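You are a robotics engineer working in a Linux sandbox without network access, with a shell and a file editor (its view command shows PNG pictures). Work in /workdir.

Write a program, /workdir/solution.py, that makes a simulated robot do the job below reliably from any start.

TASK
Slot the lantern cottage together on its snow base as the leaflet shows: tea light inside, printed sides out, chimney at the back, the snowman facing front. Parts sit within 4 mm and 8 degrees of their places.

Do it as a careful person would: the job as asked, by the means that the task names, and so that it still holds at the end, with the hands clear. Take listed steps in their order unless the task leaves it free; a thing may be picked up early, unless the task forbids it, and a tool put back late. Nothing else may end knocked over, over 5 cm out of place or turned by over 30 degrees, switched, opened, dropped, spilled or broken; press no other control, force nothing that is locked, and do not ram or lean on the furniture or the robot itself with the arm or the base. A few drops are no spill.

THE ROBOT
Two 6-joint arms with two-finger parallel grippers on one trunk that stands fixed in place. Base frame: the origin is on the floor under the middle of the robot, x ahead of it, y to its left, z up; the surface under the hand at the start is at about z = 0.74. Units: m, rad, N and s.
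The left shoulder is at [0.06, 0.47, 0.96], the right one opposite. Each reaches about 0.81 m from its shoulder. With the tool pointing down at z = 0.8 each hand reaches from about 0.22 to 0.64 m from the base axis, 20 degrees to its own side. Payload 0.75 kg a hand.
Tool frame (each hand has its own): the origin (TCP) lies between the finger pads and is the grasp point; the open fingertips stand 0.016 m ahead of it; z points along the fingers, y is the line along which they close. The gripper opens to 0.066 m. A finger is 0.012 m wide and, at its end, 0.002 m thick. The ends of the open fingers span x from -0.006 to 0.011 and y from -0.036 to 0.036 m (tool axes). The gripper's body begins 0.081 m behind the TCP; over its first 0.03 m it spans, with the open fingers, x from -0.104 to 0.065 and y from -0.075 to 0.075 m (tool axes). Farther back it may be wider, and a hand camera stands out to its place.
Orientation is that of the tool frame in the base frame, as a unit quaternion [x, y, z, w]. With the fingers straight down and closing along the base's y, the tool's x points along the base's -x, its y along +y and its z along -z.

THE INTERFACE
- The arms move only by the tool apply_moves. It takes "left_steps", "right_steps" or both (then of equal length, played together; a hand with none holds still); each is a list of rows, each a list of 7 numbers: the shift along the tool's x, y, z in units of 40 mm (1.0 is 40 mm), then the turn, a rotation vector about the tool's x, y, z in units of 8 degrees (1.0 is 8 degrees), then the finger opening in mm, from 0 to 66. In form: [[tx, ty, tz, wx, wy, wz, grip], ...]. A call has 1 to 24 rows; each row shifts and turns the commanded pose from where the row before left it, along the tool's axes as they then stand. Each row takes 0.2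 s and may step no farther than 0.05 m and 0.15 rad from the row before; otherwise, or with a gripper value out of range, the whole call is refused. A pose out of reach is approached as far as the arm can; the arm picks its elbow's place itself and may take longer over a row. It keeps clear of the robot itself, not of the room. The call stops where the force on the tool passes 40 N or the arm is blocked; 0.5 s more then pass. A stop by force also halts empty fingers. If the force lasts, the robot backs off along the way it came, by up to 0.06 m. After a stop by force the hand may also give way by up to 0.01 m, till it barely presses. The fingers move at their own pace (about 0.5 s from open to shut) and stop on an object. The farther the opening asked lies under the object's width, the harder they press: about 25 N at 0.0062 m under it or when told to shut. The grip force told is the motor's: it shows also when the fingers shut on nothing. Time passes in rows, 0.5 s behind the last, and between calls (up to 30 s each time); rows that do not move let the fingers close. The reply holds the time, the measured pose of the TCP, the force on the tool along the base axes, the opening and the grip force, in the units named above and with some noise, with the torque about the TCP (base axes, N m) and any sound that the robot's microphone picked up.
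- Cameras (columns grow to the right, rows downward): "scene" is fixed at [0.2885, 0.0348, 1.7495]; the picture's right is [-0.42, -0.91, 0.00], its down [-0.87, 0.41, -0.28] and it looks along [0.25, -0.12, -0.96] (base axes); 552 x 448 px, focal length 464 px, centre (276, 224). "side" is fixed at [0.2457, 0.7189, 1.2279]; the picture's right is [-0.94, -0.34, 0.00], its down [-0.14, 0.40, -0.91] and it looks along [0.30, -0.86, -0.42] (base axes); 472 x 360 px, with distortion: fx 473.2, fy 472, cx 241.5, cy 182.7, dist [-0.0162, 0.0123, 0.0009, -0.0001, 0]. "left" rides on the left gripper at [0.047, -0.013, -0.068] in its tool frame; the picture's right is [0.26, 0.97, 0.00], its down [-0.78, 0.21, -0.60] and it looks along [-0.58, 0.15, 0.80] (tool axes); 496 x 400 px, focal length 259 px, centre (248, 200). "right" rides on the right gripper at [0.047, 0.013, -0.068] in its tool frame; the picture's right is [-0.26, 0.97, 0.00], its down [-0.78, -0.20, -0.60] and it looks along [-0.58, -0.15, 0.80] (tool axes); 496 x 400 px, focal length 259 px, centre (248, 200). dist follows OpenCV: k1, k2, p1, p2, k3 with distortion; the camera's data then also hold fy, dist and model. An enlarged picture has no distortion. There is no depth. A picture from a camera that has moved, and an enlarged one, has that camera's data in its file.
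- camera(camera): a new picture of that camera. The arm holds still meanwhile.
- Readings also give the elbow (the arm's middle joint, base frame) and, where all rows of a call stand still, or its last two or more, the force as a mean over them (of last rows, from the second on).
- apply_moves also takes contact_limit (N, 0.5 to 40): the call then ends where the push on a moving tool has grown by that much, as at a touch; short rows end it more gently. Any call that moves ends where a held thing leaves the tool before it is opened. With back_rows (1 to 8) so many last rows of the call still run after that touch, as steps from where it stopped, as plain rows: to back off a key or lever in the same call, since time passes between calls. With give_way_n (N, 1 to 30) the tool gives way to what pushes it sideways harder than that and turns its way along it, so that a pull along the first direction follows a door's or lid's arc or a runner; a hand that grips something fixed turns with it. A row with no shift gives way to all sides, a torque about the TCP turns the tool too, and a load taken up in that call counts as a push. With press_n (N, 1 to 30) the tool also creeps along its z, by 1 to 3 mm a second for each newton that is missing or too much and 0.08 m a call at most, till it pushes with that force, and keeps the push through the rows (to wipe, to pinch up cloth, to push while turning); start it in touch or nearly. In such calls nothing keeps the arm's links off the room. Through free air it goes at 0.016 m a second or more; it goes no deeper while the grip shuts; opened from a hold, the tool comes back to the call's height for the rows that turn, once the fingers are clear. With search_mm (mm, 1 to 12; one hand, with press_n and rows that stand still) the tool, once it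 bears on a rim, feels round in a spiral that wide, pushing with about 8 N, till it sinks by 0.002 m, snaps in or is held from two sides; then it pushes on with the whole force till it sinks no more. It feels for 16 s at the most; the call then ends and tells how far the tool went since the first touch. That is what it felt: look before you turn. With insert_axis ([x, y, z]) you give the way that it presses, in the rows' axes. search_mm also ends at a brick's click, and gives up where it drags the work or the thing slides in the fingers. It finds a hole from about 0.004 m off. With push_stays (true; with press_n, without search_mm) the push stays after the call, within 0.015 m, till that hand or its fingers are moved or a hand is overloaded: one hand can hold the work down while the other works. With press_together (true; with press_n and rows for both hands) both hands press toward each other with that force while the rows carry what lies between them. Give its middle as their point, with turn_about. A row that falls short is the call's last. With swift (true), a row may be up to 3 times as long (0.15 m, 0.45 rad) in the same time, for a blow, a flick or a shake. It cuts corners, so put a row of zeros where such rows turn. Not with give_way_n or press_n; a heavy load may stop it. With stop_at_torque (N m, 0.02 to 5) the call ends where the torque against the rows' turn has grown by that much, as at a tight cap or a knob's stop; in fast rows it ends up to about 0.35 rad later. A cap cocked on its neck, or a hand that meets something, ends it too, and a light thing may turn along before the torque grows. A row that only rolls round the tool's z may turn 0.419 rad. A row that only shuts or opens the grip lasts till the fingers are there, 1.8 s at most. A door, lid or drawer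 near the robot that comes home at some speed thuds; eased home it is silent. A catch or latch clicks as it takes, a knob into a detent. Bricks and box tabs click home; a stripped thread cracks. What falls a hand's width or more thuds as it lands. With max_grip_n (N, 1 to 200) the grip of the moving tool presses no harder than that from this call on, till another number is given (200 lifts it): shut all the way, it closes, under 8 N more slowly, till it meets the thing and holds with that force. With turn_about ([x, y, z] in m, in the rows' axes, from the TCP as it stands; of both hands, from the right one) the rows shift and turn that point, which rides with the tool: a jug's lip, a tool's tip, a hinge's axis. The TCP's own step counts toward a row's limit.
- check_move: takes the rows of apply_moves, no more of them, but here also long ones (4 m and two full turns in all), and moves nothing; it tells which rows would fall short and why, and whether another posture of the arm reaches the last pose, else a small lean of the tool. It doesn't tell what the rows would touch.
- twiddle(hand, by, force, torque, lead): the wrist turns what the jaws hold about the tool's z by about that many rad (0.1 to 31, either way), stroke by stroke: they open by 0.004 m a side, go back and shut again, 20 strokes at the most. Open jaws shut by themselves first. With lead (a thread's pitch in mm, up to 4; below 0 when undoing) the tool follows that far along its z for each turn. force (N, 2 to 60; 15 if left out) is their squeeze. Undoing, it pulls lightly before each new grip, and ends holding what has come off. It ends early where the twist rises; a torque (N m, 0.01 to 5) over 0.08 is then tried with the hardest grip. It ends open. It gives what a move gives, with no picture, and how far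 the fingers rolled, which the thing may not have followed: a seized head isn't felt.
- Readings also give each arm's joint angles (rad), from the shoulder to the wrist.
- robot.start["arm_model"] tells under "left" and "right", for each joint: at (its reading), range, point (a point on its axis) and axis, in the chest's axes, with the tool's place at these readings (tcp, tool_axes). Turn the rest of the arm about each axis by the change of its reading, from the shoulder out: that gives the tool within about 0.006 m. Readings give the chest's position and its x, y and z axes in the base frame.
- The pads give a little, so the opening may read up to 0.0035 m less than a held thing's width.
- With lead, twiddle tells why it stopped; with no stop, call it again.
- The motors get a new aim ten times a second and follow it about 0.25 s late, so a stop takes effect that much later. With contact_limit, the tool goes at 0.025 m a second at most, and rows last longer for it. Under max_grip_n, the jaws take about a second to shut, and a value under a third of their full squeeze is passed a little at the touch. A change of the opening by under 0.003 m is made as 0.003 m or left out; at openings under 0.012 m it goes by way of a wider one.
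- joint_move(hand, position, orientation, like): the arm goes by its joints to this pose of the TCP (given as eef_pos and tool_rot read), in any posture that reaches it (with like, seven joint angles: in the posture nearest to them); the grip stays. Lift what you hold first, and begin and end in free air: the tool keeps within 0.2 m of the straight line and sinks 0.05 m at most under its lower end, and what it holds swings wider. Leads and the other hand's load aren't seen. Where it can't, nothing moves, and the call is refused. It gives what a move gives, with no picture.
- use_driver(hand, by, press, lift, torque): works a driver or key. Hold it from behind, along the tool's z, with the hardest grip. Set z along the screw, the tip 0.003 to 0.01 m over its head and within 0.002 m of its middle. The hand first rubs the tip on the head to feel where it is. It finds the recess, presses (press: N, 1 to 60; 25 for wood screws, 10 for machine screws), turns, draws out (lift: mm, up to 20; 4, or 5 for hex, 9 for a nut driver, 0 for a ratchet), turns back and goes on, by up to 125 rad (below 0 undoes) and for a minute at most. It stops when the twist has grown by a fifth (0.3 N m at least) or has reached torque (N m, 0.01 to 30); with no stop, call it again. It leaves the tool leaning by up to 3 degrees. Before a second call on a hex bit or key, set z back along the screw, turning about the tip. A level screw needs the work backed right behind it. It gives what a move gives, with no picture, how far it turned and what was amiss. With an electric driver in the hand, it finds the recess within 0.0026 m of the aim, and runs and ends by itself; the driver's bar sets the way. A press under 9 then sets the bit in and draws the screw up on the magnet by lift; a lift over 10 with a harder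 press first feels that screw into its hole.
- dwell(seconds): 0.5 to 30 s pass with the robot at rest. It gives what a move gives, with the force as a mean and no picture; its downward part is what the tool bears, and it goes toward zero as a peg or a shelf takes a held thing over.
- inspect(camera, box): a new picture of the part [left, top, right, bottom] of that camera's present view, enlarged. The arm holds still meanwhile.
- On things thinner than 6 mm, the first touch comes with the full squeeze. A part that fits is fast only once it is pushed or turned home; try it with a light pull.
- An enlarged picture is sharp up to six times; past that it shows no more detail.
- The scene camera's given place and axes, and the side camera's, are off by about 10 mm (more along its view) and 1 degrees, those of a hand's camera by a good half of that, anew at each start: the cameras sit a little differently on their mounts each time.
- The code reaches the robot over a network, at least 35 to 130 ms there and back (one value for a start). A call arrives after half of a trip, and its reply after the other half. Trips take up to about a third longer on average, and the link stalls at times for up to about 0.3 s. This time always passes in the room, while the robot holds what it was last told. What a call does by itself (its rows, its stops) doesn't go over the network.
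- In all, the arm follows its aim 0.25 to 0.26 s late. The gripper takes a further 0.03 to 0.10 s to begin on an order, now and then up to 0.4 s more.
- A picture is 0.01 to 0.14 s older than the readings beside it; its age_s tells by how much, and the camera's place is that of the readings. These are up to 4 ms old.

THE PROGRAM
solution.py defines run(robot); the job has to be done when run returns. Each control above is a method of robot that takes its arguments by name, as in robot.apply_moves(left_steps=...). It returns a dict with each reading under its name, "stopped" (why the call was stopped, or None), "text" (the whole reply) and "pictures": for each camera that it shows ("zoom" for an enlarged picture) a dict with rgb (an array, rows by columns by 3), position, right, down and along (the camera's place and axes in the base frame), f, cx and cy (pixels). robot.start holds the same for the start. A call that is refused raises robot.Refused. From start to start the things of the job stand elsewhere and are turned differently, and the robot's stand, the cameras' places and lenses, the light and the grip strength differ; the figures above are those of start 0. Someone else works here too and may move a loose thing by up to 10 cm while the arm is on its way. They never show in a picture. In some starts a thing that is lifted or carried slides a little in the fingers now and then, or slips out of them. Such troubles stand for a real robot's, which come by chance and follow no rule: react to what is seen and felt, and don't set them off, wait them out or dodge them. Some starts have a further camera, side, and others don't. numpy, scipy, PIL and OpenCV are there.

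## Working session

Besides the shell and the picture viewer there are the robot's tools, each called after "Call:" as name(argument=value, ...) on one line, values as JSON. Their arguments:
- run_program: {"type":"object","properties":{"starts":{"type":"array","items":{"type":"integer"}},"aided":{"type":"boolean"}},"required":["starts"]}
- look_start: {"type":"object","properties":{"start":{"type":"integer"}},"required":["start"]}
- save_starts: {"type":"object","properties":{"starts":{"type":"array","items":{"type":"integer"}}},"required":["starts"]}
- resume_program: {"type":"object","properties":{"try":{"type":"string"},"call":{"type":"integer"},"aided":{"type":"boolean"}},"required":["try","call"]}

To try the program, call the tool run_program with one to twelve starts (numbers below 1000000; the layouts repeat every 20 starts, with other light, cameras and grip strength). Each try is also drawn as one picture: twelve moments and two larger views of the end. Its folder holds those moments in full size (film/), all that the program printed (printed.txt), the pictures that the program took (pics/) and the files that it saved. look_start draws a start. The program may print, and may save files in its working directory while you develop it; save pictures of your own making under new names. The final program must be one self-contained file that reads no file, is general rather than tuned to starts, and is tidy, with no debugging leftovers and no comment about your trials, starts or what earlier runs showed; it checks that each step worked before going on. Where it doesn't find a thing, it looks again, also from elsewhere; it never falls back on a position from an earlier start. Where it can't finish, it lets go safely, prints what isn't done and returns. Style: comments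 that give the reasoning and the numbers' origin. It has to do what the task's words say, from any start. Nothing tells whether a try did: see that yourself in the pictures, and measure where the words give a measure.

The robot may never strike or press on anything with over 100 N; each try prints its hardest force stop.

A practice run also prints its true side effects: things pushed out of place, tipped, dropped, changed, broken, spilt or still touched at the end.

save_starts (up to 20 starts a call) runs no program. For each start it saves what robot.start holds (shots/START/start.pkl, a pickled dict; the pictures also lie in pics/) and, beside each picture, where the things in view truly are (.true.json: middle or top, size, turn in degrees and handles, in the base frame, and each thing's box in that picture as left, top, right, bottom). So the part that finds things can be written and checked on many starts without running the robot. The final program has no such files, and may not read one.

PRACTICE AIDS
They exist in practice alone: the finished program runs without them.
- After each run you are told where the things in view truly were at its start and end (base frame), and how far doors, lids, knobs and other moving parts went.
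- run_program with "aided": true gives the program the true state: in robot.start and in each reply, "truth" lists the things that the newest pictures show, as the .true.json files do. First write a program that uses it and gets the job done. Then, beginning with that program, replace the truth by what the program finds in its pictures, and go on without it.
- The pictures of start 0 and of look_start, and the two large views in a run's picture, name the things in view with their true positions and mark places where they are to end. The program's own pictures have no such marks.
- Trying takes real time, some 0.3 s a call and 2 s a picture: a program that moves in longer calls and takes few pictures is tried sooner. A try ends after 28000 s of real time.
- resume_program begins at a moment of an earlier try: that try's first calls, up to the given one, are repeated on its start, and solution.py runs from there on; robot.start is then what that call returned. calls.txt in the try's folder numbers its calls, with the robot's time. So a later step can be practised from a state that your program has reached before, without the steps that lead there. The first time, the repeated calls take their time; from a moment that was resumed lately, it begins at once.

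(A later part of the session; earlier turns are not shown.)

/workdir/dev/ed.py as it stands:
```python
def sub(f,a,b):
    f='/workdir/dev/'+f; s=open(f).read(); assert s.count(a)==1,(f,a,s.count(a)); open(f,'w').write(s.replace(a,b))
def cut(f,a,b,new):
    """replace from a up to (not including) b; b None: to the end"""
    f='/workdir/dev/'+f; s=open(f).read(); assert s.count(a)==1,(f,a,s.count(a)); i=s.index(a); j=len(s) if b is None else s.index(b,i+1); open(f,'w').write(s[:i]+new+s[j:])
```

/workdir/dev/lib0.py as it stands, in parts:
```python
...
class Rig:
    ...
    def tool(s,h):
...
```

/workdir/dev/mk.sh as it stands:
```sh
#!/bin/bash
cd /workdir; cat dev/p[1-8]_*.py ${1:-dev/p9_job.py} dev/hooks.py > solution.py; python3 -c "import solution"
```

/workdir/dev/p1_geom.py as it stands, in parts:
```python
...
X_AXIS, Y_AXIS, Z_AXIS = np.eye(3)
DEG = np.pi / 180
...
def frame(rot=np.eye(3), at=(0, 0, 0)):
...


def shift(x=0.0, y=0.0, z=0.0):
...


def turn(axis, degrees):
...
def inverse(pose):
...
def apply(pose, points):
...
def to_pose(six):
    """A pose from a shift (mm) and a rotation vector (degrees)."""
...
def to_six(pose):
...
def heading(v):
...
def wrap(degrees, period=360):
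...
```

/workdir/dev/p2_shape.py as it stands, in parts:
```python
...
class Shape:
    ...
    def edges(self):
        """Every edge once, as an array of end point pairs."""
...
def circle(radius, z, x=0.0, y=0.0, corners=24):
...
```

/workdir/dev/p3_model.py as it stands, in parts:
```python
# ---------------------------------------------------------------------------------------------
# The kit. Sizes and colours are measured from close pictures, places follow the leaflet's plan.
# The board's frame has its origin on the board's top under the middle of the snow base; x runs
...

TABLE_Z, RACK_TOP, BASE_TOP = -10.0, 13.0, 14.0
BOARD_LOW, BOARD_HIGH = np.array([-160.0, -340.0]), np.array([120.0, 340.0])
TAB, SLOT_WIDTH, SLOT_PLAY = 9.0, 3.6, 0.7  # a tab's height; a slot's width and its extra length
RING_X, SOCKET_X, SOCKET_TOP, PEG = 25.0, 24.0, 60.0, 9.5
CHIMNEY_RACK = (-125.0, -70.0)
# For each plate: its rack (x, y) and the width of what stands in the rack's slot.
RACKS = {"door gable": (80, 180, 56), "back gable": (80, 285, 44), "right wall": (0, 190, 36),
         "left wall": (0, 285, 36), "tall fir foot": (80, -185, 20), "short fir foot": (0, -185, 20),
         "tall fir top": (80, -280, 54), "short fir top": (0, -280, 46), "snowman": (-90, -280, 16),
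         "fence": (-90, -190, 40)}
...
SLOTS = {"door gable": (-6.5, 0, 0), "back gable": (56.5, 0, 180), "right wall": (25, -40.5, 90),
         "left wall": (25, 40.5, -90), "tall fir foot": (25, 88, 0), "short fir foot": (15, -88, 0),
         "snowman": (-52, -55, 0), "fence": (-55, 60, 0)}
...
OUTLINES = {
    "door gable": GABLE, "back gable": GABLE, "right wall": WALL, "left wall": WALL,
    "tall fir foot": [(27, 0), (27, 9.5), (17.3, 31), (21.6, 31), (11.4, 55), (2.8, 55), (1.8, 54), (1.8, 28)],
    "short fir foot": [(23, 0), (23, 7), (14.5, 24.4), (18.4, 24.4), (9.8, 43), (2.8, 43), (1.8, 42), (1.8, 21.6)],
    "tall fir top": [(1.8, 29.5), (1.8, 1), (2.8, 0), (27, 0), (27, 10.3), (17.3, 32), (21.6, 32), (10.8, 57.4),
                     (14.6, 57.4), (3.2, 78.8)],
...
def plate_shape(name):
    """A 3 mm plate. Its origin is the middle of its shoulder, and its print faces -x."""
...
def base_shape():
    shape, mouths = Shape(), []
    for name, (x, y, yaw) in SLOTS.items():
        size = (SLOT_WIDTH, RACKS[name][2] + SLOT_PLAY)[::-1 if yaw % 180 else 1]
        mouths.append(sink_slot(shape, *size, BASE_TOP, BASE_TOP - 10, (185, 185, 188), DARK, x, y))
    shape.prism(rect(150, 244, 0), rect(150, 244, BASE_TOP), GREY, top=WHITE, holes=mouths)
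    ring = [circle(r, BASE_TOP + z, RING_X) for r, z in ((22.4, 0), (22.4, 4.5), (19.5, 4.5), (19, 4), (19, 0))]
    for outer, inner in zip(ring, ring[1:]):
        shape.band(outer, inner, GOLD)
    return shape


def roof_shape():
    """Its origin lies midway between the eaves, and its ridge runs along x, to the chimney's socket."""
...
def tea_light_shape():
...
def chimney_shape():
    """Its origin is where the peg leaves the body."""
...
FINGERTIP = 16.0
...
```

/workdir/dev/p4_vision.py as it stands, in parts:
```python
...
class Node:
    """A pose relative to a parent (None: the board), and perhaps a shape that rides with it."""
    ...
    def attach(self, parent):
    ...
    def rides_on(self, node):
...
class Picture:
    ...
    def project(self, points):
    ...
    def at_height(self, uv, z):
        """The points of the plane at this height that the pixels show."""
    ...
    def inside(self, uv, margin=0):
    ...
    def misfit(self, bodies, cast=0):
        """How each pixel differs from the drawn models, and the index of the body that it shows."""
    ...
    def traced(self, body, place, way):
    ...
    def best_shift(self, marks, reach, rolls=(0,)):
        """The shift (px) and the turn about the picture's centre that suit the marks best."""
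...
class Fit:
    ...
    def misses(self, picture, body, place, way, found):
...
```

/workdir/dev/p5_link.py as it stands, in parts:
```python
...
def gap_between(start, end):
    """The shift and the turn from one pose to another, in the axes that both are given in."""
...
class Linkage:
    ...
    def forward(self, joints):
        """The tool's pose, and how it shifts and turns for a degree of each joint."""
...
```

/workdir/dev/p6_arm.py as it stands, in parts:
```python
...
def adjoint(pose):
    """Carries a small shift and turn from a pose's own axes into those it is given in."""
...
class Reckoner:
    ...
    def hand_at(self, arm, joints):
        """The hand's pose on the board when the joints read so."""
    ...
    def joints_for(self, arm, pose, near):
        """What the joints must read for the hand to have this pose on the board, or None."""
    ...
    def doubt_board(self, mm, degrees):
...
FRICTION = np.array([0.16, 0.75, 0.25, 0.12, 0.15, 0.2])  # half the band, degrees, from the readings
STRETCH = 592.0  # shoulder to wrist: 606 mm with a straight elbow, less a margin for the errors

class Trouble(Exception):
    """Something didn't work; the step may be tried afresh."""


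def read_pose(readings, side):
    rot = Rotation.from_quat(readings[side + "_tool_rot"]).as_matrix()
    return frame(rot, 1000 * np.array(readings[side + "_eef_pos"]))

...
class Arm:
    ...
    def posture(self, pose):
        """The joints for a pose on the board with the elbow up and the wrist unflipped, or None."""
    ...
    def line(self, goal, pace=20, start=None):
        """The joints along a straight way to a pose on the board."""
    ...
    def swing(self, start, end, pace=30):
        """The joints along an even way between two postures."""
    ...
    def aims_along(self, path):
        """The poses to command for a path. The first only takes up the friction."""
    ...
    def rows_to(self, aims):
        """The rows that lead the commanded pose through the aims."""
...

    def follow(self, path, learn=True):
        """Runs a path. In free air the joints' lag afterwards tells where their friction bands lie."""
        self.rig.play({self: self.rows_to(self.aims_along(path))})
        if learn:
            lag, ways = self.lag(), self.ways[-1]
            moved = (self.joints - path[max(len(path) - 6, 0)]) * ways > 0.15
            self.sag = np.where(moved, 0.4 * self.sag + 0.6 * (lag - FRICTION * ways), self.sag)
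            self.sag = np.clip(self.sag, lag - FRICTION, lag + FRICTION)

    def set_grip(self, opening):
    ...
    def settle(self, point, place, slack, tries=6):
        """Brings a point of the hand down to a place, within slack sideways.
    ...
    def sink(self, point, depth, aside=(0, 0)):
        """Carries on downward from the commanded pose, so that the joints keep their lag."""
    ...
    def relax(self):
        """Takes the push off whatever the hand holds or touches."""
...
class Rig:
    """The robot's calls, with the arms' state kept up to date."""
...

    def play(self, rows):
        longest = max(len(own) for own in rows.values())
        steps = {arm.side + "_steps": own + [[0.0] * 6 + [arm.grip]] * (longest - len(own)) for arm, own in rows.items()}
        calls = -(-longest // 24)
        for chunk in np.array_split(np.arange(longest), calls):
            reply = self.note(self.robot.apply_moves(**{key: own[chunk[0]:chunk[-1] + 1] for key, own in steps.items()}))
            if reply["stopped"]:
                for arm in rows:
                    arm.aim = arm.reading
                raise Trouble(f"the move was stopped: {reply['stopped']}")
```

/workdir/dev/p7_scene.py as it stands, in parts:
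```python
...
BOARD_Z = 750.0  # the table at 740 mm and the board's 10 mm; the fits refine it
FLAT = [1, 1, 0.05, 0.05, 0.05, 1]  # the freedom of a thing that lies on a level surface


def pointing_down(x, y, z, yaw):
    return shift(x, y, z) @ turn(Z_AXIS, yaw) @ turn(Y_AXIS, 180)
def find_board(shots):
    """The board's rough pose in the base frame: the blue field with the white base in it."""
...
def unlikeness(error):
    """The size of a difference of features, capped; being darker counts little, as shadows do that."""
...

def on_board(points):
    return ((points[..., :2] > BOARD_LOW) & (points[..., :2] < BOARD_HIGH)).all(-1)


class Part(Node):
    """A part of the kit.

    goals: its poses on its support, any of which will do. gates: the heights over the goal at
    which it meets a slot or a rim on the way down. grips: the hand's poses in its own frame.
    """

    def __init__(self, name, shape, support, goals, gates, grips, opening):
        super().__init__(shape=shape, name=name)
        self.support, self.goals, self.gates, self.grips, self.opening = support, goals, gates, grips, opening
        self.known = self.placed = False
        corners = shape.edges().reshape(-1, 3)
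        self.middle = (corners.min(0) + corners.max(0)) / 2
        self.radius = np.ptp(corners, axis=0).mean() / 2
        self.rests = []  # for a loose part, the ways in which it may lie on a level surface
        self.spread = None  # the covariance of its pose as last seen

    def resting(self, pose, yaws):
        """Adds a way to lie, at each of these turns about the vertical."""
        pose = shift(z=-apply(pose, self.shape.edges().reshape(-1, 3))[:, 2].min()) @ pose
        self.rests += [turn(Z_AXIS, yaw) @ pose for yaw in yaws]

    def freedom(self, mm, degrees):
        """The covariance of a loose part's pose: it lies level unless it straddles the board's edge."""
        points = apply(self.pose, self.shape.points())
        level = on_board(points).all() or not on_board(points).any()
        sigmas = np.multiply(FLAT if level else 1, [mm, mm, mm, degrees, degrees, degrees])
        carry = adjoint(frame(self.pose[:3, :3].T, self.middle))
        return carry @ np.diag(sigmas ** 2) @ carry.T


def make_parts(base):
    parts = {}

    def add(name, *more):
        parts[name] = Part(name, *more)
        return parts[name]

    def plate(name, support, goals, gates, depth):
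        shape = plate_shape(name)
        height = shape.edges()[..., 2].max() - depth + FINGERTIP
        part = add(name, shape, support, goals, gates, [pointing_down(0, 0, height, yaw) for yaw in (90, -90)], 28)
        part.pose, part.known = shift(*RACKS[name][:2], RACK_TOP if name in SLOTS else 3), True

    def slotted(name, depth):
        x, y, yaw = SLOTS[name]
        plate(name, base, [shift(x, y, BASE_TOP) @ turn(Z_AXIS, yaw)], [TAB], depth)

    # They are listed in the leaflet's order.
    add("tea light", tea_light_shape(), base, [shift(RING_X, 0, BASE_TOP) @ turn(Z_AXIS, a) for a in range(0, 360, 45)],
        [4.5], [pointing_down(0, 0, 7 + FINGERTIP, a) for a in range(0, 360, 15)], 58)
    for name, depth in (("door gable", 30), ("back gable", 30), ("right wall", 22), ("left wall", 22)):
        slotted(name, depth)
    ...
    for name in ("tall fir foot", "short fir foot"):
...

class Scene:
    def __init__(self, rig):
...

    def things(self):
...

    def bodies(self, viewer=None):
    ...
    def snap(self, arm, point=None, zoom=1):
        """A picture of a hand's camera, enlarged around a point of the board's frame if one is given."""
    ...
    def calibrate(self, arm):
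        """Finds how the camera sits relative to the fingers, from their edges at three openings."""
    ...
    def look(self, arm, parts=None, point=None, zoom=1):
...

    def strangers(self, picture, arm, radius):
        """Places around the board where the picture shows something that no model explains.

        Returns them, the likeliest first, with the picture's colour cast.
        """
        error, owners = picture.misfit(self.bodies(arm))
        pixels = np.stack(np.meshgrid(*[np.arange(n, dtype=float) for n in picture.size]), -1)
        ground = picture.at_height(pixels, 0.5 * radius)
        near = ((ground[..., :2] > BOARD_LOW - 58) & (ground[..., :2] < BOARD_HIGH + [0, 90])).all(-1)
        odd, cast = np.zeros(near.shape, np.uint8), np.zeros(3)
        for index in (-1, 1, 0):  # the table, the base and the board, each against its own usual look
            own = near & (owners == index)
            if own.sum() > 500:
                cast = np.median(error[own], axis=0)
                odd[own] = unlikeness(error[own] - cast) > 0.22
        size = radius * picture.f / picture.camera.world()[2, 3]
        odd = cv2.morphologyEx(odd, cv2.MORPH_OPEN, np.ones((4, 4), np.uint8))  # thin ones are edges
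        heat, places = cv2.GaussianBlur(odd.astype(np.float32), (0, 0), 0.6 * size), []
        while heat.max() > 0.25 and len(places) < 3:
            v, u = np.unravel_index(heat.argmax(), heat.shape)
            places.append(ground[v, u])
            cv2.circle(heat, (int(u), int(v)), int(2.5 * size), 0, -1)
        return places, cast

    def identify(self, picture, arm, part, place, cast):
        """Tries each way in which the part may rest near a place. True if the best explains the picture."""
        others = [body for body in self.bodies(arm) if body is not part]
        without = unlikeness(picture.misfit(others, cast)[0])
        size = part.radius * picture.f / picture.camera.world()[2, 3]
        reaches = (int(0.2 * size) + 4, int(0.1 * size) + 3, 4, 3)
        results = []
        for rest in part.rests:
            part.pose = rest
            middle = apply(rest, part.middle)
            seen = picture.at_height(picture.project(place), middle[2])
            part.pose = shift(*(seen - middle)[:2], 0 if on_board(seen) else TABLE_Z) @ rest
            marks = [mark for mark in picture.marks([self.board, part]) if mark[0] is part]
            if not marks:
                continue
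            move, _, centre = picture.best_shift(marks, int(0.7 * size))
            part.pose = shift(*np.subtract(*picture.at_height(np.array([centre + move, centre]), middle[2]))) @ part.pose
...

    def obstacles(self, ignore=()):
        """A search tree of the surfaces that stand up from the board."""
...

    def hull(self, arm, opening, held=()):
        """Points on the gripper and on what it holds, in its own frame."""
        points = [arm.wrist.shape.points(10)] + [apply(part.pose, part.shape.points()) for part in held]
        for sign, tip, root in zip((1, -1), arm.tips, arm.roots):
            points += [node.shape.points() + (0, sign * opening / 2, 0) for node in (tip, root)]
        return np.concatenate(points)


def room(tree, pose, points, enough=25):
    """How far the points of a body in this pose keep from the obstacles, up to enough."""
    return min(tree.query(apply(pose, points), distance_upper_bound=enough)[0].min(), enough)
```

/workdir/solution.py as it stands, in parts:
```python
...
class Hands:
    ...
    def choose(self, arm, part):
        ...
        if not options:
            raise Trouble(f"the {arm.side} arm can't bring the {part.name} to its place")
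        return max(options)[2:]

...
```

```bash
cd /workdir && python3 - <<'E'
import sys; sys.path.insert(0,'dev')
from ed import *
sub('p3_model.py','-10.0, 13.0, 14.0','-10.0, 13.0, 14.5')
sub('p3_model.py','((22.4, 0), (22.4, 4.5), (19.5, 4.5), (19, 4), (19, 0))','((22.4, 0), (22.4, 4), (19.5, 4), (19, 3.5), (19, 0))')
cut('p7_scene.py','class Part(Node):','class Scene:','''class Part(Node):
    """A part of the kit.

    goals: its poses on its support, any of which will do. gates: the heights over the goal at
    which it meets a slot or a rim on the way down. grips: the hand's poses in its own frame.
    """

    def __init__(self, name, shape, support, goals, gates, grips, opening):
        super().__init__(shape=shape, name=name)
        self.support, self.goals, self.gates, self.grips, self.opening = support, goals, gates, grips, opening
        self.corners = shape.edges().reshape(-1, 3)
        self.middle = (self.corners.min(0) + self.corners.max(0)) / 2
        self.radius = np.ptp(self.corners, axis=0).mean() / 2
        self.rack = None  # its pose in its rack, if it has one
        self.rests = []  # for a loose part, the ways in which it may lie on a level surface
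        self.spread = np.diag(np.square(SLOTTED))  # the covariance of its pose as last seen
        self.known = self.placed = False

    def grounded(self, pose):
        return shift(z=-apply(pose, self.corners)[:, 2].min()) @ pose

    def may_rest(self, pose, yaws):
        self.rests += [turn(Z_AXIS, yaw) @ self.grounded(pose) for yaw in yaws]

    def freedom(self, mm, degrees):
        """The covariance of a loose part's pose: it lies level unless it may lean on the board's edge."""
        points = apply(self.pose, self.corners)
        level = on_board(points).all() or not on_board(points, 10).any()
        sigmas = np.multiply(FLAT if level else 1.3, [mm, mm, mm, degrees, degrees, degrees])
        carry = adjoint(frame(self.pose[:3, :3].T, self.middle))
        return carry @ np.diag(sigmas ** 2) @ carry.T

    def error(self):
        """The shift of its middle and its turn to the nearest of its goals."""
        gaps = [gap_between(self.world() @ shift(*self.middle), self.support.world() @ goal @ shift(*self.middle))
                for goal in self.goals]
        return min(gaps, key=lambda gap: np.linalg.norm(gap[3:]))


def make_parts(base):
    parts = {}

    def add(name, *more):
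        parts[name] = Part(name, *more)
        return parts[name]

    def around(pose, step):
        return [pose @ turn(Z_AXIS, yaw) for yaw in range(0, 360, step)]

    def plate(name, support, goals, gates, depth):
        shape = plate_shape(name)
        height = shape.edges()[..., 2].max() - depth + FINGERTIP
        part = add(name, shape, support, goals, gates, [pointing_down(0, 0, height, yaw) for yaw in (90, -90)], 28)
        part.pose = part.rack = shift(*RACKS[name][:2], RACK_TOP if name in SLOTS else 3)
        part.known = True

    def slotted(name, depth):
        x, y, yaw = SLOTS[name]
        plate(name, base, [shift(x, y, BASE_TOP) @ turn(Z_AXIS, yaw)], [TAB], depth)

    # They are listed in the leaflet's order.
    light = add("tea light", tea_light_shape(), base, around(shift(RING_X, 0, BASE_TOP), 15), [4],
                around(pointing_down(0, 0, 7 + FINGERTIP, 0), 30), 58)
    light.may_rest(np.eye(4), [0])
    for name, depth in (("door gable", 30), ("back gable", 30), ("right wall", 22), ("left wall", 22)):
        slotted(name, depth)
    roof = add("roof", roof_shape(), base, [shift(RING_X, 0, BASE_TOP + 54)], [4],
               around(pointing_down(1, 0, 48 + FINGERTIP, 0), 180), 24)
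    roof.may_rest(np.eye(4), range(0, 360, 20))
    # The chimney may lie in any way, so the hand may lean from its axis by up to nearly a half turn.
    grips = [side @ shift(z=height) @ turn(Y_AXIS, lean) @ pointing_down(0, 0, FINGERTIP - depth, roll)
             for lean, height, depth in ((0, 10, 6), (55, 12.5, 4.5), (70, 12.5, 5), (90, 12.5, 6), (145, 10, 4.5))
             for side in around(np.eye(4), 90) for roll in (0, 180)[:1 + (lean > 0)]]
    chimney = add("chimney", chimney_shape(), roof, around(shift(SOCKET_X, 0, SOCKET_TOP), 90), [PEG], grips, 38)
    chimney.rack = shift(*CHIMNEY_RACK, RACK_TOP)
    for lean, yaws in ((0, (0, 30, 60)), (180, (0, 30, 60)), (90, range(0, 360, 30))):
        chimney.may_rest(turn(Y_AXIS, lean), yaws)
    for name in ("tall fir foot", "short fir foot"):
        slotted(name, 24)
    for size in ("tall", "short"):
        outline = OUTLINES[size + " fir foot"]
        plate(size + " fir top", parts[size + " fir foot"], [turn(Z_AXIS, a) for a in (90, -90)],
              [outline[-3][1], outline[-1][1]], 32)
    slotted("snowman", 26)
    slotted("fence", 20)
    return parts


''')
sub('p7_scene.py','''def on_board(points):
    return ((points[..., :2] > BOARD_LOW) & (points[..., :2] < BOARD_HIGH)).all(-1)''','''def on_board(points, margin=0):
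    return ((points[..., :2] > BOARD_LOW - margin) & (points[..., :2] < BOARD_HIGH + margin)).all(-1)''')
sub('p7_scene.py','''on a level surface

''','''on a level surface
SLOTTED = [0.5, 0.5, 0.3, 0.3, 1.5, 0.5]  # and the play of a plate in a slot: mm and degrees

''')
cut('p7_scene.py','    def strangers','    def obstacles(self','''    def strangers(self, picture, arm, radius):
        """Places around the board where the picture shows something that no model explains.

        Returns them, the likeliest first, with the picture's colour cast.
        """
        error, owners = picture.misfit(self.bodies(arm))
        pixels = np.stack(np.meshgrid(*[np.arange(n, dtype=float) for n in picture.size]), -1)
        ground = picture.at_height(pixels, 0.5 * radius)
        near = ((ground[..., :2] > BOARD_LOW - 58) & (ground[..., :2] < BOARD_HIGH + [0, 90])).all(-1)
        near &= cv2.dilate((owners >= len(self.things())).astype(np.uint8), np.ones((25, 25), np.uint8)) == 0
        odd, cast = np.zeros(near.shape, np.uint8), np.zeros(3)
        for index in (-1, 1, 0):  # the table, the base and the board, each against its own usual look
            own = near & (owners == index)
            if own.sum() > 500:
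                cast = np.median(error[own], axis=0)
                odd[own] = unlikeness(error[own] - cast) > 0.22
        size = radius * picture.f / picture.camera.world()[2, 3]
        odd = cv2.morphologyEx(odd, cv2.MORPH_OPEN, np.ones((5, 5), np.uint8))  # thinner streaks are edges
        heat, places = cv2.GaussianBlur(odd.astype(np.float32), (0, 0), 0.6 * size), []
        while heat.max() > 0.22 and len(places) < 4:
            v, u = np.unravel_index(heat.argmax(), heat.shape)
            places.append(ground[v, u])
            cv2.circle(heat, (int(u), int(v)), int(2.5 * size), 0, -1)
        return places, cast

    def identify(self, picture, arm, part, place, cast):
        """Tries each way in which the part may rest near a place. True if the best explains the picture."""
        others = [body for body in self.bodies(arm) if body is not part]
        scenery = [Node(body.world(), None, body.shape, sharp=False) for body in others]
        without = unlikeness(picture.misfit(others, cast)[0])
        size = part.radius * picture.f / picture.camera.world()[2, 3]
        results = []

        def rate(freedom, favour=1.0):
            fit = Fit([picture], scenery + [part], {part: freedom}, (int(0.2 * size) + 4, int(0.1 * size) + 3, 4, 3))
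            error, owners = picture.misfit(others + [part], cast)
            gain = (without - unlikeness(error))[owners == len(others)].sum() / (np.pi * size ** 2)
            share, hits = fit.support()
            results.append((favour * gain * share * (hits > 12), share, part.pose, fit.spread(part)))

        before = part.pose
        if part.rack is not None and np.linalg.norm(place - part.rack[:3, 3]) < 25:
            part.pose = part.rack
            rate(SLOTTED, 1.3)  # it would look much the same standing where the rack is, but can't
        for rest in part.rests:
            middle = apply(rest, part.middle)
            seen = picture.at_height(picture.project(place), middle[2])
            part.pose = shift(*(seen - middle)[:2], 0 if on_board(seen) else TABLE_Z) @ rest
            marks = [mark for mark in picture.marks([self.board, part]) if mark[0] is part]
            if marks:
                move, _, centre = picture.best_shift(marks, int(0.8 * size))
                ends = picture.at_height(np.array([centre, centre + move]), middle[2])
                part.pose = shift(*(ends[1] - ends[0])) @ part.pose
                rate(part.freedom(4, 8))
        score, share, pose, spread = max(results + [(0, 0, None, None)], key=lambda result: result[0])
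        part.known = score > 0.06 and share > 0.55
        part.pose, part.spread = (pose, spread) if part.known else (before, part.spread)
        return part.known

    def search(self, picture, arm, part):
        places, cast = self.strangers(picture, arm, part.radius)
        return any(self.identify(picture, arm, part, place, cast) for place in places)

''')
cut('p7_scene.py','    def hull(self',None,'''    def hull(self, arm, opening, held=()):
        """Points on the gripper and on what it holds, in its own frame."""
        points = [arm.wrist.shape.points(10)] + [apply(part.pose, part.shape.points()) for part in held]
        for sign, tip, root in zip((1, -1), arm.tips, arm.roots):
            points += [node.shape.points() + (0, sign * opening / 2, 0) for node in (tip, root)]
        return np.concatenate(points)


def room(tree, pose, points, enough=25):
    """How far the points of a body in this pose keep from the obstacles, up to enough."""
    return min(tree.query(apply(pose, points), distance_upper_bound=enough)[0].min(), enough)


def headroom(pose, points):
    """How far the points of a body in this pose keep above the board and the table."""
    points = apply(pose, points)
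    return (points[:, 2] - np.where(on_board(points, 2), 0, TABLE_Z)).min()


''')
sub('p6_arm.py','''class Trouble(Exception):
    """Something didn't work; the step may be tried afresh."""
''','''class Trouble(Exception):
    """Something didn't work; the step may be tried afresh."""


class Lost(Trouble):
    """A part isn't where it was believed to be."""
''')
E
cat > dev/p8_skills.py <<'E'
# ---------------------------------------------------------------------------------------------
# Handling the parts.
# ---------------------------------------------------------------------------------------------

MARGIN = 17.0  # kept from everything on the way: the readings' errors and the arm's lag
HOVER = 3.0  # over a slot's mouth for the last look


class Hands:
    def __init__(self, scene):
        self.scene, self.rig = scene, scene.rig

    def held(self, arm):
        return [part for part in self.scene.parts.values() if part.parent is arm.hand]

    def travel(self, arm, goal):
        """Rises as far as the things on the way demand, swings over, and comes down to the goal."""
        held, reckoner = self.held(arm), self.rig.reckoner
        tree = self.scene.obstacles(held)
        hull = self.scene.hull(arm, max(arm.opening, arm.grip), held)
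        here = arm.hand.pose

        def clear(joints):
            pose = reckoner.hand_at(arm, joints)
            return headroom(pose, hull) > MARGIN + 5 and room(tree, pose, hull, MARGIN + 1) > MARGIN

        rises = range(0, 260, 15)
        starts = {up: reckoner.joints_for(arm, shift(z=up) @ here, arm.joints) for up in rises}
        ends = {up: arm.posture(shift(z=up) @ goal) for up in rises}
        starts, ends = ({up: joints for up, joints in own.items() if joints is not None and clear(joints)}
                        for own in (starts, ends))
        shares = np.linspace(0, 1, 33)[1:-1][np.argsort(np.arange(1, 32) % 4 > 0, kind="stable")]  # coarse ones first
        for up, down in sorted(itertools.product(starts, ends), key=lambda pair: sum(pair) + 0.2 * max(pair)):
            if all(clear(starts[up] + (ends[down] - starts[up]) * share) for share in shares):
                path = arm.line(shift(z=up) @ here) if up else [arm.joints]
                path += arm.swing(path[-1], ends[down])[1:]
                if down:
                    path += arm.line(goal, start=path[-1])[1:]
                return arm.follow(path)
        raise Trouble(f"there is no clear way for the {arm.side} arm")

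    def park(self, arm):
        """Out to its own side, where it hides nothing and the other arm has room."""
        spot = inverse(self.rig.reckoner.board) @ pointing_down(300, arm.link.shoulder[1] * 0.95, BOARD_Z + 230, 0)
        if np.linalg.norm(gap_between(arm.hand.pose, spot)[:3]) > 40:
            self.travel(arm, spot)

    def make_way(self, arm, goal):
        """Parks the other arm if this one is to work near it."""
        other = self.rig.arms[1 - arm.index]
        if (other.hand.pose[1, 3] - goal[1, 3]) * np.sign(other.link.shoulder[1]) < 270:
            self.park(other)

    def vantage(self, arm, point, height):
        """A pose from which the camera sees a point 15 degrees off straight down, clear of the fingers."""
        for lower in (0, 30, 60):
            for yaw in (0, 30, -30, 60, -60, 90, -90):
                pose = pointing_down(*point[:2], height - lower, yaw) @ shift(0.28 * (height - lower + 68) - 47)
                if arm.posture(pose) is not None:
                    return pose
        return None

    def view(self, point, height=250, arms=None):
        """Brings the nearer camera over a point of the board. Returns its arm, or None if out of reach."""
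        world = apply(self.rig.reckoner.board, [*point[:2], 0])
        for arm in arms or sorted(self.rig.arms, key=lambda arm: np.linalg.norm(arm.link.shoulder - world)):
            pose = self.vantage(arm, point, height)
            if pose is not None:
                self.make_way(arm, pose)
                arm.grip = 66
                self.travel(arm, pose)
                return arm
        return None

    def find(self, part):
        """Looks for a loose part, first where it was last known to be and then ever farther off."""
        small = part.radius < 15
        last = apply(part.pose, part.middle) * (1, 1, 0)
        grid = [np.array([x, y, 0.0]) for x in (-150, -20, 90) for y in np.linspace(-300, 300, 5 if small else 3)]
        spots, aimed = [last] + sorted(grid, key=lambda spot: np.linalg.norm(spot - last)), False
        part.known = False
        while spots:
            spot = spots.pop(0)
            arm = self.view(spot)
            if arm is None:
                continue
            picture = self.scene.look(arm).picture
            if small:
                picture = self.scene.snap(arm, spot, 2.3)
            if self.scene.search(picture, arm, part):
                if aimed or picture.inside(picture.project(apply(part.pose, part.corners)), -5).all():
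                    return
                spots.insert(0, apply(part.pose, part.middle))  # the border cuts it off: aim at it
                part.known, aimed = False, True
        raise Trouble(f"the {part.name} is nowhere to be seen")

    def choose(self, arm, part, targets, lift):
        """The grip and the target that the arm reaches with the most room around the gripper, or None."""
        tree, wrist = self.scene.obstacles([part]), arm.wrist.shape.points()
        hull = self.scene.hull(arm, part.opening)

        def rating(pose, rise, least):
            """None if the hand can't be there."""
            fingers = min(room(tree, pose, hull, 12), 12 if headroom(pose, hull) > 0 else -1)
            body = min(room(tree, pose, wrist), headroom(pose, wrist))
            if fingers < least or body < 7:
                return None
            postures = [arm.posture(shift(z=up) @ pose) for up in (0, rise)]
            if any(joints is None for joints in postures):
                return None
            return fingers + 0.4 * body - 0.02 * abs(postures[0][5]) - 0.04 * abs(postures[0][3]) - 4 * pose[2, 2]

        options = []
        for grip in part.grips:
            first = rating(part.world() @ grip, 60, 1) if (part.world() @ grip)[2, 2] < -0.75 else None
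            if first is not None:
                for target in targets:
                    last = rating(target @ grip, lift, 0) if (target @ grip)[2, 2] < 0.1 else None
                    if last is not None:
                        options.append((first + last, len(options), grip, target))
        return max(options)[2:] if options else None

    def take(self, arm, part, grip):
        self.make_way(arm, part.world())
        arm.grip = part.opening
        self.travel(arm, part.world() @ grip @ shift(z=-45))
        before = part.pose
        fit = self.scene.look(arm, {part: part.spread + (part.freedom(1.5, 2) if part.rests else 0)})
        if fit.support([part])[0] < 0.5:
            part.pose = before
            raise Lost(f"the {part.name} isn't where it was")
        goal = part.world() @ grip
        arm.follow(arm.line(goal, 10))
        miss = gap_between(arm.hand.pose, goal)
        if np.abs(miss[:2]).max() > 1.8 or abs(miss[2]) > 2.5:
            arm.settle(np.zeros(3), goal[:3, 3], 1.4, 3)
        arm.set_grip(0)
        part.attach(arm.hand)
        # The pads square it up and centre it; it keeps what they leave free.
        part.pose = to_pose(to_six(part.pose @ grip) * [1, 0, 1, 0, 1, 0]) @ inverse(grip)
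        part.placed = False
        arm.follow(arm.line(shift(z=30) @ arm.hand.pose, 8))
        self.check_hold(arm, part)

    def check_hold(self, arm, part, point=None, zoom=1):
        """Fits the hand and the part, which may slide and turn between the pads but hardly across them."""
        carry = adjoint(inverse(part.pose))
        spread = carry @ np.diag(np.square([1.5, 0.3, 1.5, 0.4, 1.5, 0.5])) @ carry.T
        fit = self.scene.look(arm, {part: spread}, point, zoom)
        share, hits = fit.support([part])
        if share < 0.35 and hits < 12:
            raise Lost(f"the {part.name} isn't in the hand")

    def let_go(self, arm, part):
        arm.relax()
        arm.set_grip(part.opening)
        part.attach(None)
        arm.follow(arm.line(shift(z=50) @ arm.hand.pose, 14))

    def seat(self, arm, part, target, gates):
        """Lowers the held part through its gates until it sits at the target, and lets go."""
        def above(height):
            return shift(z=height) @ target @ inverse(part.pose)

        def height():
            return part.world()[2, 3] - target[2, 3]

        def aside():
            return 0.5 * (target[:2, 3] - apply(arm.hand.pose, part.pose[:3, 3])[:2])

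        self.make_way(arm, target)
        # A side wall only just fits between the gables, so it comes down outside them.
        outside = shift(*target[:3, 0] * (-12 if "wall" in part.name else 0))
        self.travel(arm, outside @ above(gates[0] + 12))
        self.check_hold(arm, part)
        path = arm.line(outside @ above(gates[0] + HOVER + 3), 6)
        arm.follow(path + arm.line(above(gates[0] + HOVER + 2), 4, path[-1])[1:] * ("wall" in part.name))
        for gate in gates:
            # The point that meets the gate first: the end of a tab, or a fir top's slit.
            lead = np.array([0, 0, max(part.corners[:, 2].min(), -gate)])
            for offset in (0, 0, 1.5, -1.5, 3, -3):
                self.check_hold(arm, part, apply(target, lead + gate * Z_AXIS), 2.8)
                point = apply(part.pose, lead)
                arm.settle(point, apply(target, lead + (0, offset, gate + HOVER)), 0.55)
                for _ in range(3):
                    arm.sink(point, np.clip(height() - gate + 4, 2.5, 8), aside() * (offset == 0))
                    if height() < gate - 2.3:
                        break
                else:
                    arm.follow(arm.line(shift(z=gate + HOVER + 2 - height()) @ arm.hand.pose, 3), learn=False)
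                    continue
                break
            else:
                raise Trouble(f"the {part.name} doesn't go in")
            if gate != gates[-1]:
                arm.sink(point, height() - gates[-1] - HOVER - 2, aside())
        arm.sink(point, height() + 2.5, aside())
        for _ in range(2):
            if height() > 1.3:
                arm.sink(point, 3)
        self.let_go(arm, part)
        part.spread = np.diag(np.square(SLOTTED))

    def set_down(self, arm, part, target):
        """Puts the held part down on a free place of the board."""
        self.make_way(arm, target)
        self.travel(arm, shift(z=20) @ target @ inverse(part.pose))
        self.check_hold(arm, part)
        arm.follow(arm.line(shift(z=5) @ target @ inverse(part.pose), 6))
        for _ in range(3):
            gap = headroom(part.world(), part.corners)
            if gap > 1:
                arm.sink(np.zeros(3), gap + 0.5)
        self.let_go(arm, part)
        part.spread = part.freedom(2, 3)

    def rack_grip(self, arm, move):
        """Where this hand holds the board while it slides: at one of the racks, clear of the parts."""
        options, hull = [], self.scene.hull(arm, 30)
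        everything = self.scene.obstacles([self.scene.board])
        for name, (x, y, width) in RACKS.items():
            if y * arm.link.shoulder[1] < 0:
                continue
            part = self.scene.parts[name]
            others = everything if part.placed else self.scene.obstacles([self.scene.board, part])
            for yaw, lean in itertools.product((90, -90), (0, 12, 24)):
                tips = shift(x, y + np.sign(y) * width / 4 * (lean > 0), 4) @ turn(X_AXIS, -lean * np.sign(y))
                grip = tips @ pointing_down(0, 0, FINGERTIP, yaw)
                postures = [arm.posture(place @ grip @ shift(z=-back))
                            for place in (np.eye(4), move) for back in (0, 90)]
                if all(joints is not None for joints in postures):
                    space = min(room(others, grip, hull), room(everything, grip, arm.wrist.shape.points()), 18)
                    # Racks far apart steer best, and near the board's middle line they twist it least.
                    liking = abs(y) / 40 - abs(x + 20) / 50 - lean / 8 - abs(postures[0][5]) / 100
                    if space > 4:
                        options.append((space + liking, len(options), grip))
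        if not options:
            raise Trouble(f"the {arm.side} hand reaches no rack to slide the board by")
        return max(options)[2]

    def slide(self, goal):
        """Slides the board to a pose in the base frame, with a rack in each hand."""
        reckoner, arms = self.rig.reckoner, self.rig.arms
        grips = {arm: self.rack_grip(arm, inverse(reckoner.board) @ goal) for arm in arms}
        for arm in sorted(arms, key=lambda arm: abs(arm.hand.pose[1, 3])):  # the one over the middle first
            arm.grip = 32
            self.travel(arm, grips[arm] @ shift(z=-75))
            self.scene.look(arm)
        self.rig.together({arm: arm.line(grips[arm] @ shift(z=-12), 14) for arm in arms})
        self.rig.together({arm: arm.line(grips[arm], 4) for arm in arms})
        self.rig.set_grips(0)
        holds = {arm: arm.hand.pose.copy() for arm in arms}

        def moved():
            """How the board has moved, as the fingertips tell."""
            (a, b), (c, d) = ([apply(pose, [0, 0, FINGERTIP - 5]) for pose in poses]
                              for poses in (holds.values(), [arm.hand.pose for arm in arms]))
            rot = turn(Z_AXIS, wrap(heading(d - c) - heading(b - a)))
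            return shift(*((c + d) / 2 - apply(rot, (a + b) / 2))[:2]) @ rot

        # The soft joints trail their aims under the board's drag, so each leg leads by what the last lacked.
        whole = gap_between(np.eye(4), inverse(reckoner.board) @ goal) * [1, 1, 0, 0, 0, 1]
        legs = int(np.linalg.norm(whole[:2]) / 80) + 1
        leads = {arm: arm.sag.copy() for arm in arms}
        paths = {arm: [arm.joints] for arm in arms}
        try:
            for leg in range(legs + 2):
                shares = np.linspace(min(leg / legs, 1), min((leg + 1) / legs, 1), 8 if leg < legs else 4)[1:]
                rows = {}
                for arm in arms:
                    path = paths[arm] = paths[arm][-1:]
                    for share in shares:
                        path.append(reckoner.joints_for(arm, to_pose(whole * share) @ holds[arm], path[-1]))
                        if path[-1] is None:
                            raise Trouble(f"the {arm.side} arm can't follow the board")
                    before = arm.lag()
                    rows[arm] = arm.rows_to([arm.link.forward(joints + before + (leads[arm] - before) * min(k / 3, 1))[0]
                                             for k, joints in enumerate(path) if k])
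                self.rig.play(rows)
                for arm in arms:
                    leads[arm] = arm.sag + np.clip(leads[arm] - arm.sag + 0.6 * (paths[arm][-1] - arm.joints), -6, 6)
                if leg >= legs - 1 and np.abs(to_six(moved()) - whole).max() < 6:
                    break
        finally:
            self.rig.play({arm: arm.rows_to([arm.link.forward(arm.joints + arm.sag)[0]] * 2) for arm in arms})
            reckoner.board = reckoner.board @ moved()
            reckoner.doubt_board(4, 0.7)
            self.rig.set_grips(32)
            self.rig.together({arm: arm.line(arm.hand.pose @ shift(z=-85), 16) for arm in arms})
        for arm in arms:
            self.scene.look(arm)


E
cat > dev/p9_job.py <<'E'
# ---------------------------------------------------------------------------------------------
# The job. Neither arm reaches both its racks and the far slots with the tool upright, so the
# board is slid toward the arm at work, and back to its place at the end.
# ---------------------------------------------------------------------------------------------

HOUSE = ("tea light", "door gable", "back gable", "right wall", "left wall", "roof", "chimney")
GARDEN = ("tall fir foot", "short fir foot", "tall fir top", "short fir top", "snowman", "fence")
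LOOSE = {"roof": (-110, 230), "tea light": (-110, 170), "chimney": (-135, -80)}  # where to look first


class Job:
    def __init__(self, robot, board):
        self.rig = Rig(robot, board)
        self.scene = Scene(self.rig)
        self.hands, self.parts = Hands(self.scene), self.scene.parts
        self.home = None  # where the board was found

    def survey(self):
        """Calibrates both cameras, and finds the board's exact place and the loose parts."""
        for name, spot in LOOSE.items():
            self.parts[name].pose = shift(*spot)
        for arm, spot in ((self.rig.left, (-125, 190)), (self.rig.right, (-135, -110))):
            for height in (250, 200):
                self.hands.view(spot, height, [arm])
                if self.scene.calibrate(arm):
                    break
            else:
                raise Trouble(f"the {arm.side} fingers aren't seen")
            picture = self.scene.look(arm).picture
            if arm is self.rig.left:
                for name in ("roof", "tea light"):
                    self.scene.search(picture, arm, self.parts[name])
        self.home = self.rig.reckoner.board.copy()
        for name in LOOSE:
            if not self.parts[name].known:
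                self.hands.find(self.parts[name])

    def free_places(self, part):
        """Sets of poses in which a loose part can be put down on the board, the nearest first."""
        tree, lean = self.scene.obstacles([part]), part.pose[2, 2]
        # Upright parts stay so. An upturned chimney is let go tipped over so far that it falls on its side.
        rest = part.grounded(turn(Y_AXIS, 0 if lean > 0.7 else 90 if lean > -0.7 else 110))
        spots = itertools.product((-120, -105, -90), range(-290, 291, 20))
        for x, y in sorted(spots, key=lambda spot: np.linalg.norm(spot - part.pose[:2, 3])):
            poses = [shift(x, y) @ turn(Z_AXIS, yaw) @ rest @ turn(Z_AXIS, roll)
                     for yaw in range(0, 360, 90) for roll in range(0, 360, 90 if lean < 0.7 else 360)]
            yield [pose for pose in poses if on_board(apply(pose, part.corners), -8).all()
                   and room(tree, pose, part.shape.points()) > 16]

    def gather(self, part):
        """Brings a loose part that touches the table or stands on its head onto the board, to ride along."""
        for _ in range(5):
            if not part.known:
                self.hands.find(part)
            if apply(part.pose, part.corners)[:, 2].min() > -4 and part.pose[2, 2] > -0.7:
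                return
            world = apply(self.rig.reckoner.board, part.pose[:3, 3])
            arms = sorted(self.rig.arms, key=lambda arm: np.linalg.norm(arm.link.shoulder - world))
            plans = ((arm, self.hands.choose(arm, part, poses, 40))
                     for poses in self.free_places(part) if poses for arm in arms)
            arm, (grip, target) = next((plan for plan in plans if plan[1]), (None, (None, None)))
            if arm is None:
                raise Trouble(f"no hand can put the {part.name} on the board")
            try:
                self.hands.take(arm, part, grip)
                self.hands.set_down(arm, part, target)
            except Lost:
                self.give_up_hold(arm, part)
            part.known = False
        raise Trouble(f"the {part.name} doesn't stay on the board")

    def give_up_hold(self, arm, part):
        if part.parent is arm.hand:
            arm.set_grip(part.opening)
            part.attach(None)
        part.known = False

    def goal_of(self, part):
        """Where a part will stand, also if its support isn't in place yet."""
        support = part.support
        return (support.world() if support is self.scene.base else self.goal_of(support)) @ part.goals[0]

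    def bring_board(self, arm, names, height):
        """Slides the board as little as will let the arm carry these parts at this height of its tool."""
        parts = [self.parts[name] for name in names if not self.parts[name].placed]
        spots = np.array([pose[:3, 3] for part in parts for pose in (part.pose, self.goal_of(part))])
        reach = np.sqrt(STRETCH ** 2 - (BOARD_Z + height + 200 - arm.link.shoulder[2]) ** 2) - 8

        def excess(board):
            return np.linalg.norm((apply(board, spots) - arm.link.shoulder)[:, :2], axis=1).max() - reach

        if excess(self.rig.reckoner.board) > 4:
            # The leaflet stands just behind the board, which may overhang the table's front by a fifth.
            places = [shift(-pull, aside) @ self.home for pull in range(20, 116, 5) for aside in range(-240, 251, 5)
                      if pull == 20 or self.home[0, 3] - pull >= 395]
            self.hands.slide(min(places, key=lambda place: 50 * max(excess(place), 0)
                                 + np.linalg.norm(place[:2, 3] - self.home[:2, 3])))

    def install(self, arm, part):
        for _ in range(4):
            if part.rests:
                self.gather(part)
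            plan = self.hands.choose(arm, part, [part.support.world() @ goal for goal in part.goals], part.gates[0] + 25)
            if plan is None:
                raise Trouble(f"the {arm.side} arm can't bring the {part.name} to its place")
            try:
                self.hands.take(arm, part, plan[0])
                self.hands.seat(arm, part, plan[1], part.gates)
            except Lost:
                if not part.rests:
                    raise
                self.give_up_hold(arm, part)
                continue
            if self.sits(arm, part):
                return
        raise Trouble(f"the {part.name} doesn't stay in its place")

    def sits(self, arm, part):
        """Looks whether a part is in its place, well within the task's 4 mm and 8 degrees."""
        fit = self.scene.look(arm, {part: [1, 1, 1, 1.5, 2, 1.5]})
        error = part.error()
        part.placed = (fit.support([part])[0] > 0.4 and np.linalg.norm(error[:3]) < 3.3
                       and np.linalg.norm(error[3:] * [1, 1, part.name != "tea light"]) < 6)
        return part.placed

    def work(self):
        self.survey()
        for name in LOOSE:
            self.gather(self.parts[name])
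        for arm, names, height in ((self.rig.left, HOUSE, 190), (self.rig.right, GARDEN, 240)):
            self.bring_board(arm, names, height)
            for name in names:
                self.install(arm, self.parts[name])

    def finish(self):
        # A little short of where it lay, so that it can't run into the leaflet's stand.
        self.hands.slide(shift(-15) @ self.home)
        for arm in self.rig.arms:
            self.hands.park(arm)


def run(robot):
    job = Job(robot, find_board(robot.start["pictures"].values()))
    job.work()
    job.finish()
E
python3 - <<'E'
import sys; sys.path.insert(0,'/workdir/dev')
from ed import *
sub('p6_arm.py','''    def follow(self, path, learn=True):
        """Runs a path. In free air the joints' lag afterwards tells where their friction bands lie."""
        self.rig.play({self: self.rows_to(self.aims_along(path))})
        if learn:
            lag, ways = self.lag(), self.ways[-1]
            moved = (self.joints - path[max(len(path) - 6, 0)]) * ways > 0.15
            self.sag = np.where(moved, 0.4 * self.sag + 0.6 * (lag - FRICTION * ways), self.sag)
            self.sag = np.clip(self.sag, lag - FRICTION, lag + FRICTION)
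''','''    def learn_sag(self, path):
        """After a path through free air, the joints' lag tells where their friction bands lie."""
        lag, ways = self.lag(), self.ways[-1]
        moved = (self.joints - path[max(len(path) - 6, 0)]) * ways > 0.15
        self.sag = np.where(moved, 0.4 * self.sag + 0.6 * (lag - FRICTION * ways), self.sag)
        self.sag = np.clip(self.sag, lag - FRICTION, lag + FRICTION)

    def follow(self, path, learn=True):
        self.rig.together({self: path}, learn)
''')
sub('p6_arm.py','''    def play(self, rows):''','''    def together(self, paths, learn=True):
        self.play({arm: arm.rows_to(arm.aims_along(path)) for arm, path in paths.items()})
        for arm, path in paths.items():
            if learn:
                arm.learn_sag(path)

    def set_grips(self, opening):
        for arm in self.arms:
            arm.grip = float(opening)
        self.play({arm: arm.rows_to([arm.aim] * 3) for arm in self.arms})

    def play(self, rows):''')
E
cat > dev/hooks.py <<'E'

# ===== development hooks =====
import pickle, copy, traceback, time, os, builtins
np.set_printoptions(precision=1,suppress=True,linewidth=200)
TIMES={}; LOG=[]; CALLS=[0]; NOW=[0]; TR=[]; BRIEF=[]; JOB=[None]; TRUTH=[None]
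def tr(*a): TR.append(' '.join(map(str,a)))
def brief(*a): tr('***',*a); BRIEF.append(f'c{CALLS[0]} '+' '.join(map(str,a)))
def _overlay(pic,fit):
    im=np.ascontiguousarray(pic.rgb).copy()
    for m in fit.matches:
        if m[0] is pic:
            uv=pic.traced(*m[1:4])[1]; miss=fit.misses(*m[:5])[2]
            for u,e,s in zip(uv,miss,m[5]):
                cv2.circle(im,tuple(np.rint(u).astype(int)),1,(0,255,0) if abs(e)<1.5 and s>.25 else (255,0,255),-1)
    return im
def _state(scene):
    return dict(reck=copy.deepcopy(scene.reckoner.__dict__),base=scene.base.pose.copy(),
      parts={n:(p.pose.copy(),p.parent.name if p.parent else None,p.known,p.placed,p.spread.copy()) for n,p in scene.parts.items()},
      arms={a.side:dict(joints=a.joints.copy(),hand=a.hand.pose.copy(),mount=a.camera.pose.copy(),opening=a.opening,aim=a.aim.copy(),sag=a.sag.copy(),grip=a.grip,reading=a.reading.copy()) for a in scene.rig.arms})
_Fit=Fit; LAST=[None]
class Fit(_Fit):
    def __init__(s,*a,**k): _Fit.__init__(s,*a,**k); LAST[0]=s
def _log(scene,arm,picture,st,im,**k):
    LOG.append(dict(side=arm.side,pic=dict(rgb=picture.rgb,f=picture.f,cx=picture.centre[0]+.5,cy=picture.centre[1]+.5),state=st,after=_state(scene),overlay=im,call=CALLS[0],truth=TRUTH[0],home=JOB[0].home if JOB[0] else None,**k)); return len(LOG)-1
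_reg=Scene.register
def _register(self,arm,picture,parts=None,*a,**k):
    st=_state(self); before={p:p.pose.copy() for p in [arm.hand,self.base,*(parts or {})]}
    fit=_reg(self,arm,picture,parts,*a,**k); f=fit or LAST[0]
    i=_log(self,arm,picture,st,_overlay(picture,f),parts={p.name:s for p,s in (parts or {}).items()},ok=bool(fit))
    fx=[b for b in self.things() if b not in (parts or {}) and not b.rides_on(arm.hand)]
    tr(f'  #{i} c{CALLS[0]} {arm.side[0]} z{picture.f/259.2:.1f}','ok' if fit else 'FAIL','%.2f/%d'%f.support(fx),'dh',to_six(inverse(before[arm.hand])@arm.hand.pose),*[x for p in (parts or {}) for x in(p.name,'%.2f/%d'%f.support([p]),to_six(inverse(before[p])@p.pose))])
    if not fit: brief('regfail',i)
    return fit
Scene.register=_register
_search=Scene.search
def _search2(self,picture,arm,part):
    st=_state(self); r=_search(self,picture,arm,part); im=np.ascontiguousarray(picture.rgb).copy()
    if r:
        for b,pl,w,s in picture.marks(self.bodies(arm),4):
            if b is part:
                for u in picture.traced(b,pl,w)[1]: cv2.circle(im,tuple(np.rint(u).astype(int)),1,(255,255,0),-1)
    i=_log(self,arm,picture,st,im); tr(f'  #{i} c{CALLS[0]} search',part.name,r,apply(part.pose,part.middle),part.pose[:3,2].round(2).tolist(),round(heading(part.pose[:3,0]))); return r
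Scene.search=_search2
def _trace(cls,name,show=lambda s,a,r:'',before=None):
    old=getattr(cls,name)
    def new(self,*a,**k):
        if before: tr(f'{name} c{CALLS[0]} t{NOW[0]:.0f}',before(self,a))
        try: r=old(self,*a,**k)
        except Trouble as e:
            if not hasattr(e,'told'): e.told=1; brief(name,'TROUBLE',e)
            raise
        if show: tr(f'  {name} c{CALLS[0]}',show(self,a,r))
        return r
    setattr(cls,name,new)
_trace(Arm,'settle',lambda s,a,r:f'{r} miss {a[1]-apply(s.hand.pose,a[0])}')
_trace(Arm,'sink',lambda s,a,r:f'{a[1]:.1f} -> {apply(s.hand.pose,a[0])} F {s.force}')
_trace(Arm,'set_grip',lambda s,a,r:f'{s.side[0]} {a[0]} -> {s.opening:.1f}')
_trace(Hands,'travel',lambda s,a,r:f'{a[0].side[0]} to {a[1][:3,3]} err {gap_between(a[1],a[0].hand.pose)} t{NOW[0]:.0f}')
_trace(Hands,'take',None,lambda s,a:a[1].name+' lean %.0f'%(np.arccos(-(a[1].world()@a[2])[2,2])/DEG))
_trace(Hands,'seat',None,lambda s,a:a[1].name+f' {a[2][:3,3]}')
_trace(Hands,'set_down',None,lambda s,a:a[1].name+f' {a[2][:3,3]}')
_trace(Hands,'find',None,lambda s,a:a[0].name)
_trace(Hands,'slide',lambda s,a,r:f'board {to_six(s.rig.reckoner.board)}',lambda s,a:f'{to_six(a[0])}')
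_trace(Scene,'calibrate',lambda s,a,r:f'{r} {a[0].camera.pose[:3,3]}')
_trace(Job,'sits',lambda s,a,r:f'{a[1].name} {r} {a[1].error()}')
_init=Job.__init__
def _init2(s,*a): _init(s,*a); JOB[0]=s; tr('board',to_six(s.rig.reckoner.board))
Job.__init__=_init2
class Counted:
    def __init__(s,robot): s._r=robot; s.start=robot.start; s.Refused=robot.Refused
    def __getattr__(s,n):
        f=getattr(s._r,n)
        def g(**k):
            CALLS[0]+=1; t=time.time(); r=f(**k); TIMES[n]=TIMES.get(n,0)+time.time()-t; NOW[0]=r.get('t',NOW[0])
            if r.get('truth'): TRUTH[0]=r['truth']
            if r.get('stopped'): brief('STOPPED',r['stopped'])
            snd=[l for l in r['text'].split('\n') if 'sound' in l.lower() or 'heard' in l.lower()]
            if snd: brief('SOUND',snd)
            return r
        return g
_run=run
def run(robot):
    t=time.time(); t0=time.process_time()
    try: _run(Counted(robot))
    except Exception as e: tr(traceback.format_exc()); brief('EXC',repr(e))
    pickle.dump(LOG,open('log.pkl','wb')); open('trace.txt','w').write('\n'.join(TR)+'\n')
    print('; '.join(BRIEF)[-600:])
    print('placed',sum(p.placed for p in JOB[0].parts.values()),'real',int(time.time()-t),'cpu',int(time.process_time()-t0),'calls',CALLS[0],'pics',len(LOG))
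E
bash dev/mk.sh
```

```text
(no output)
```

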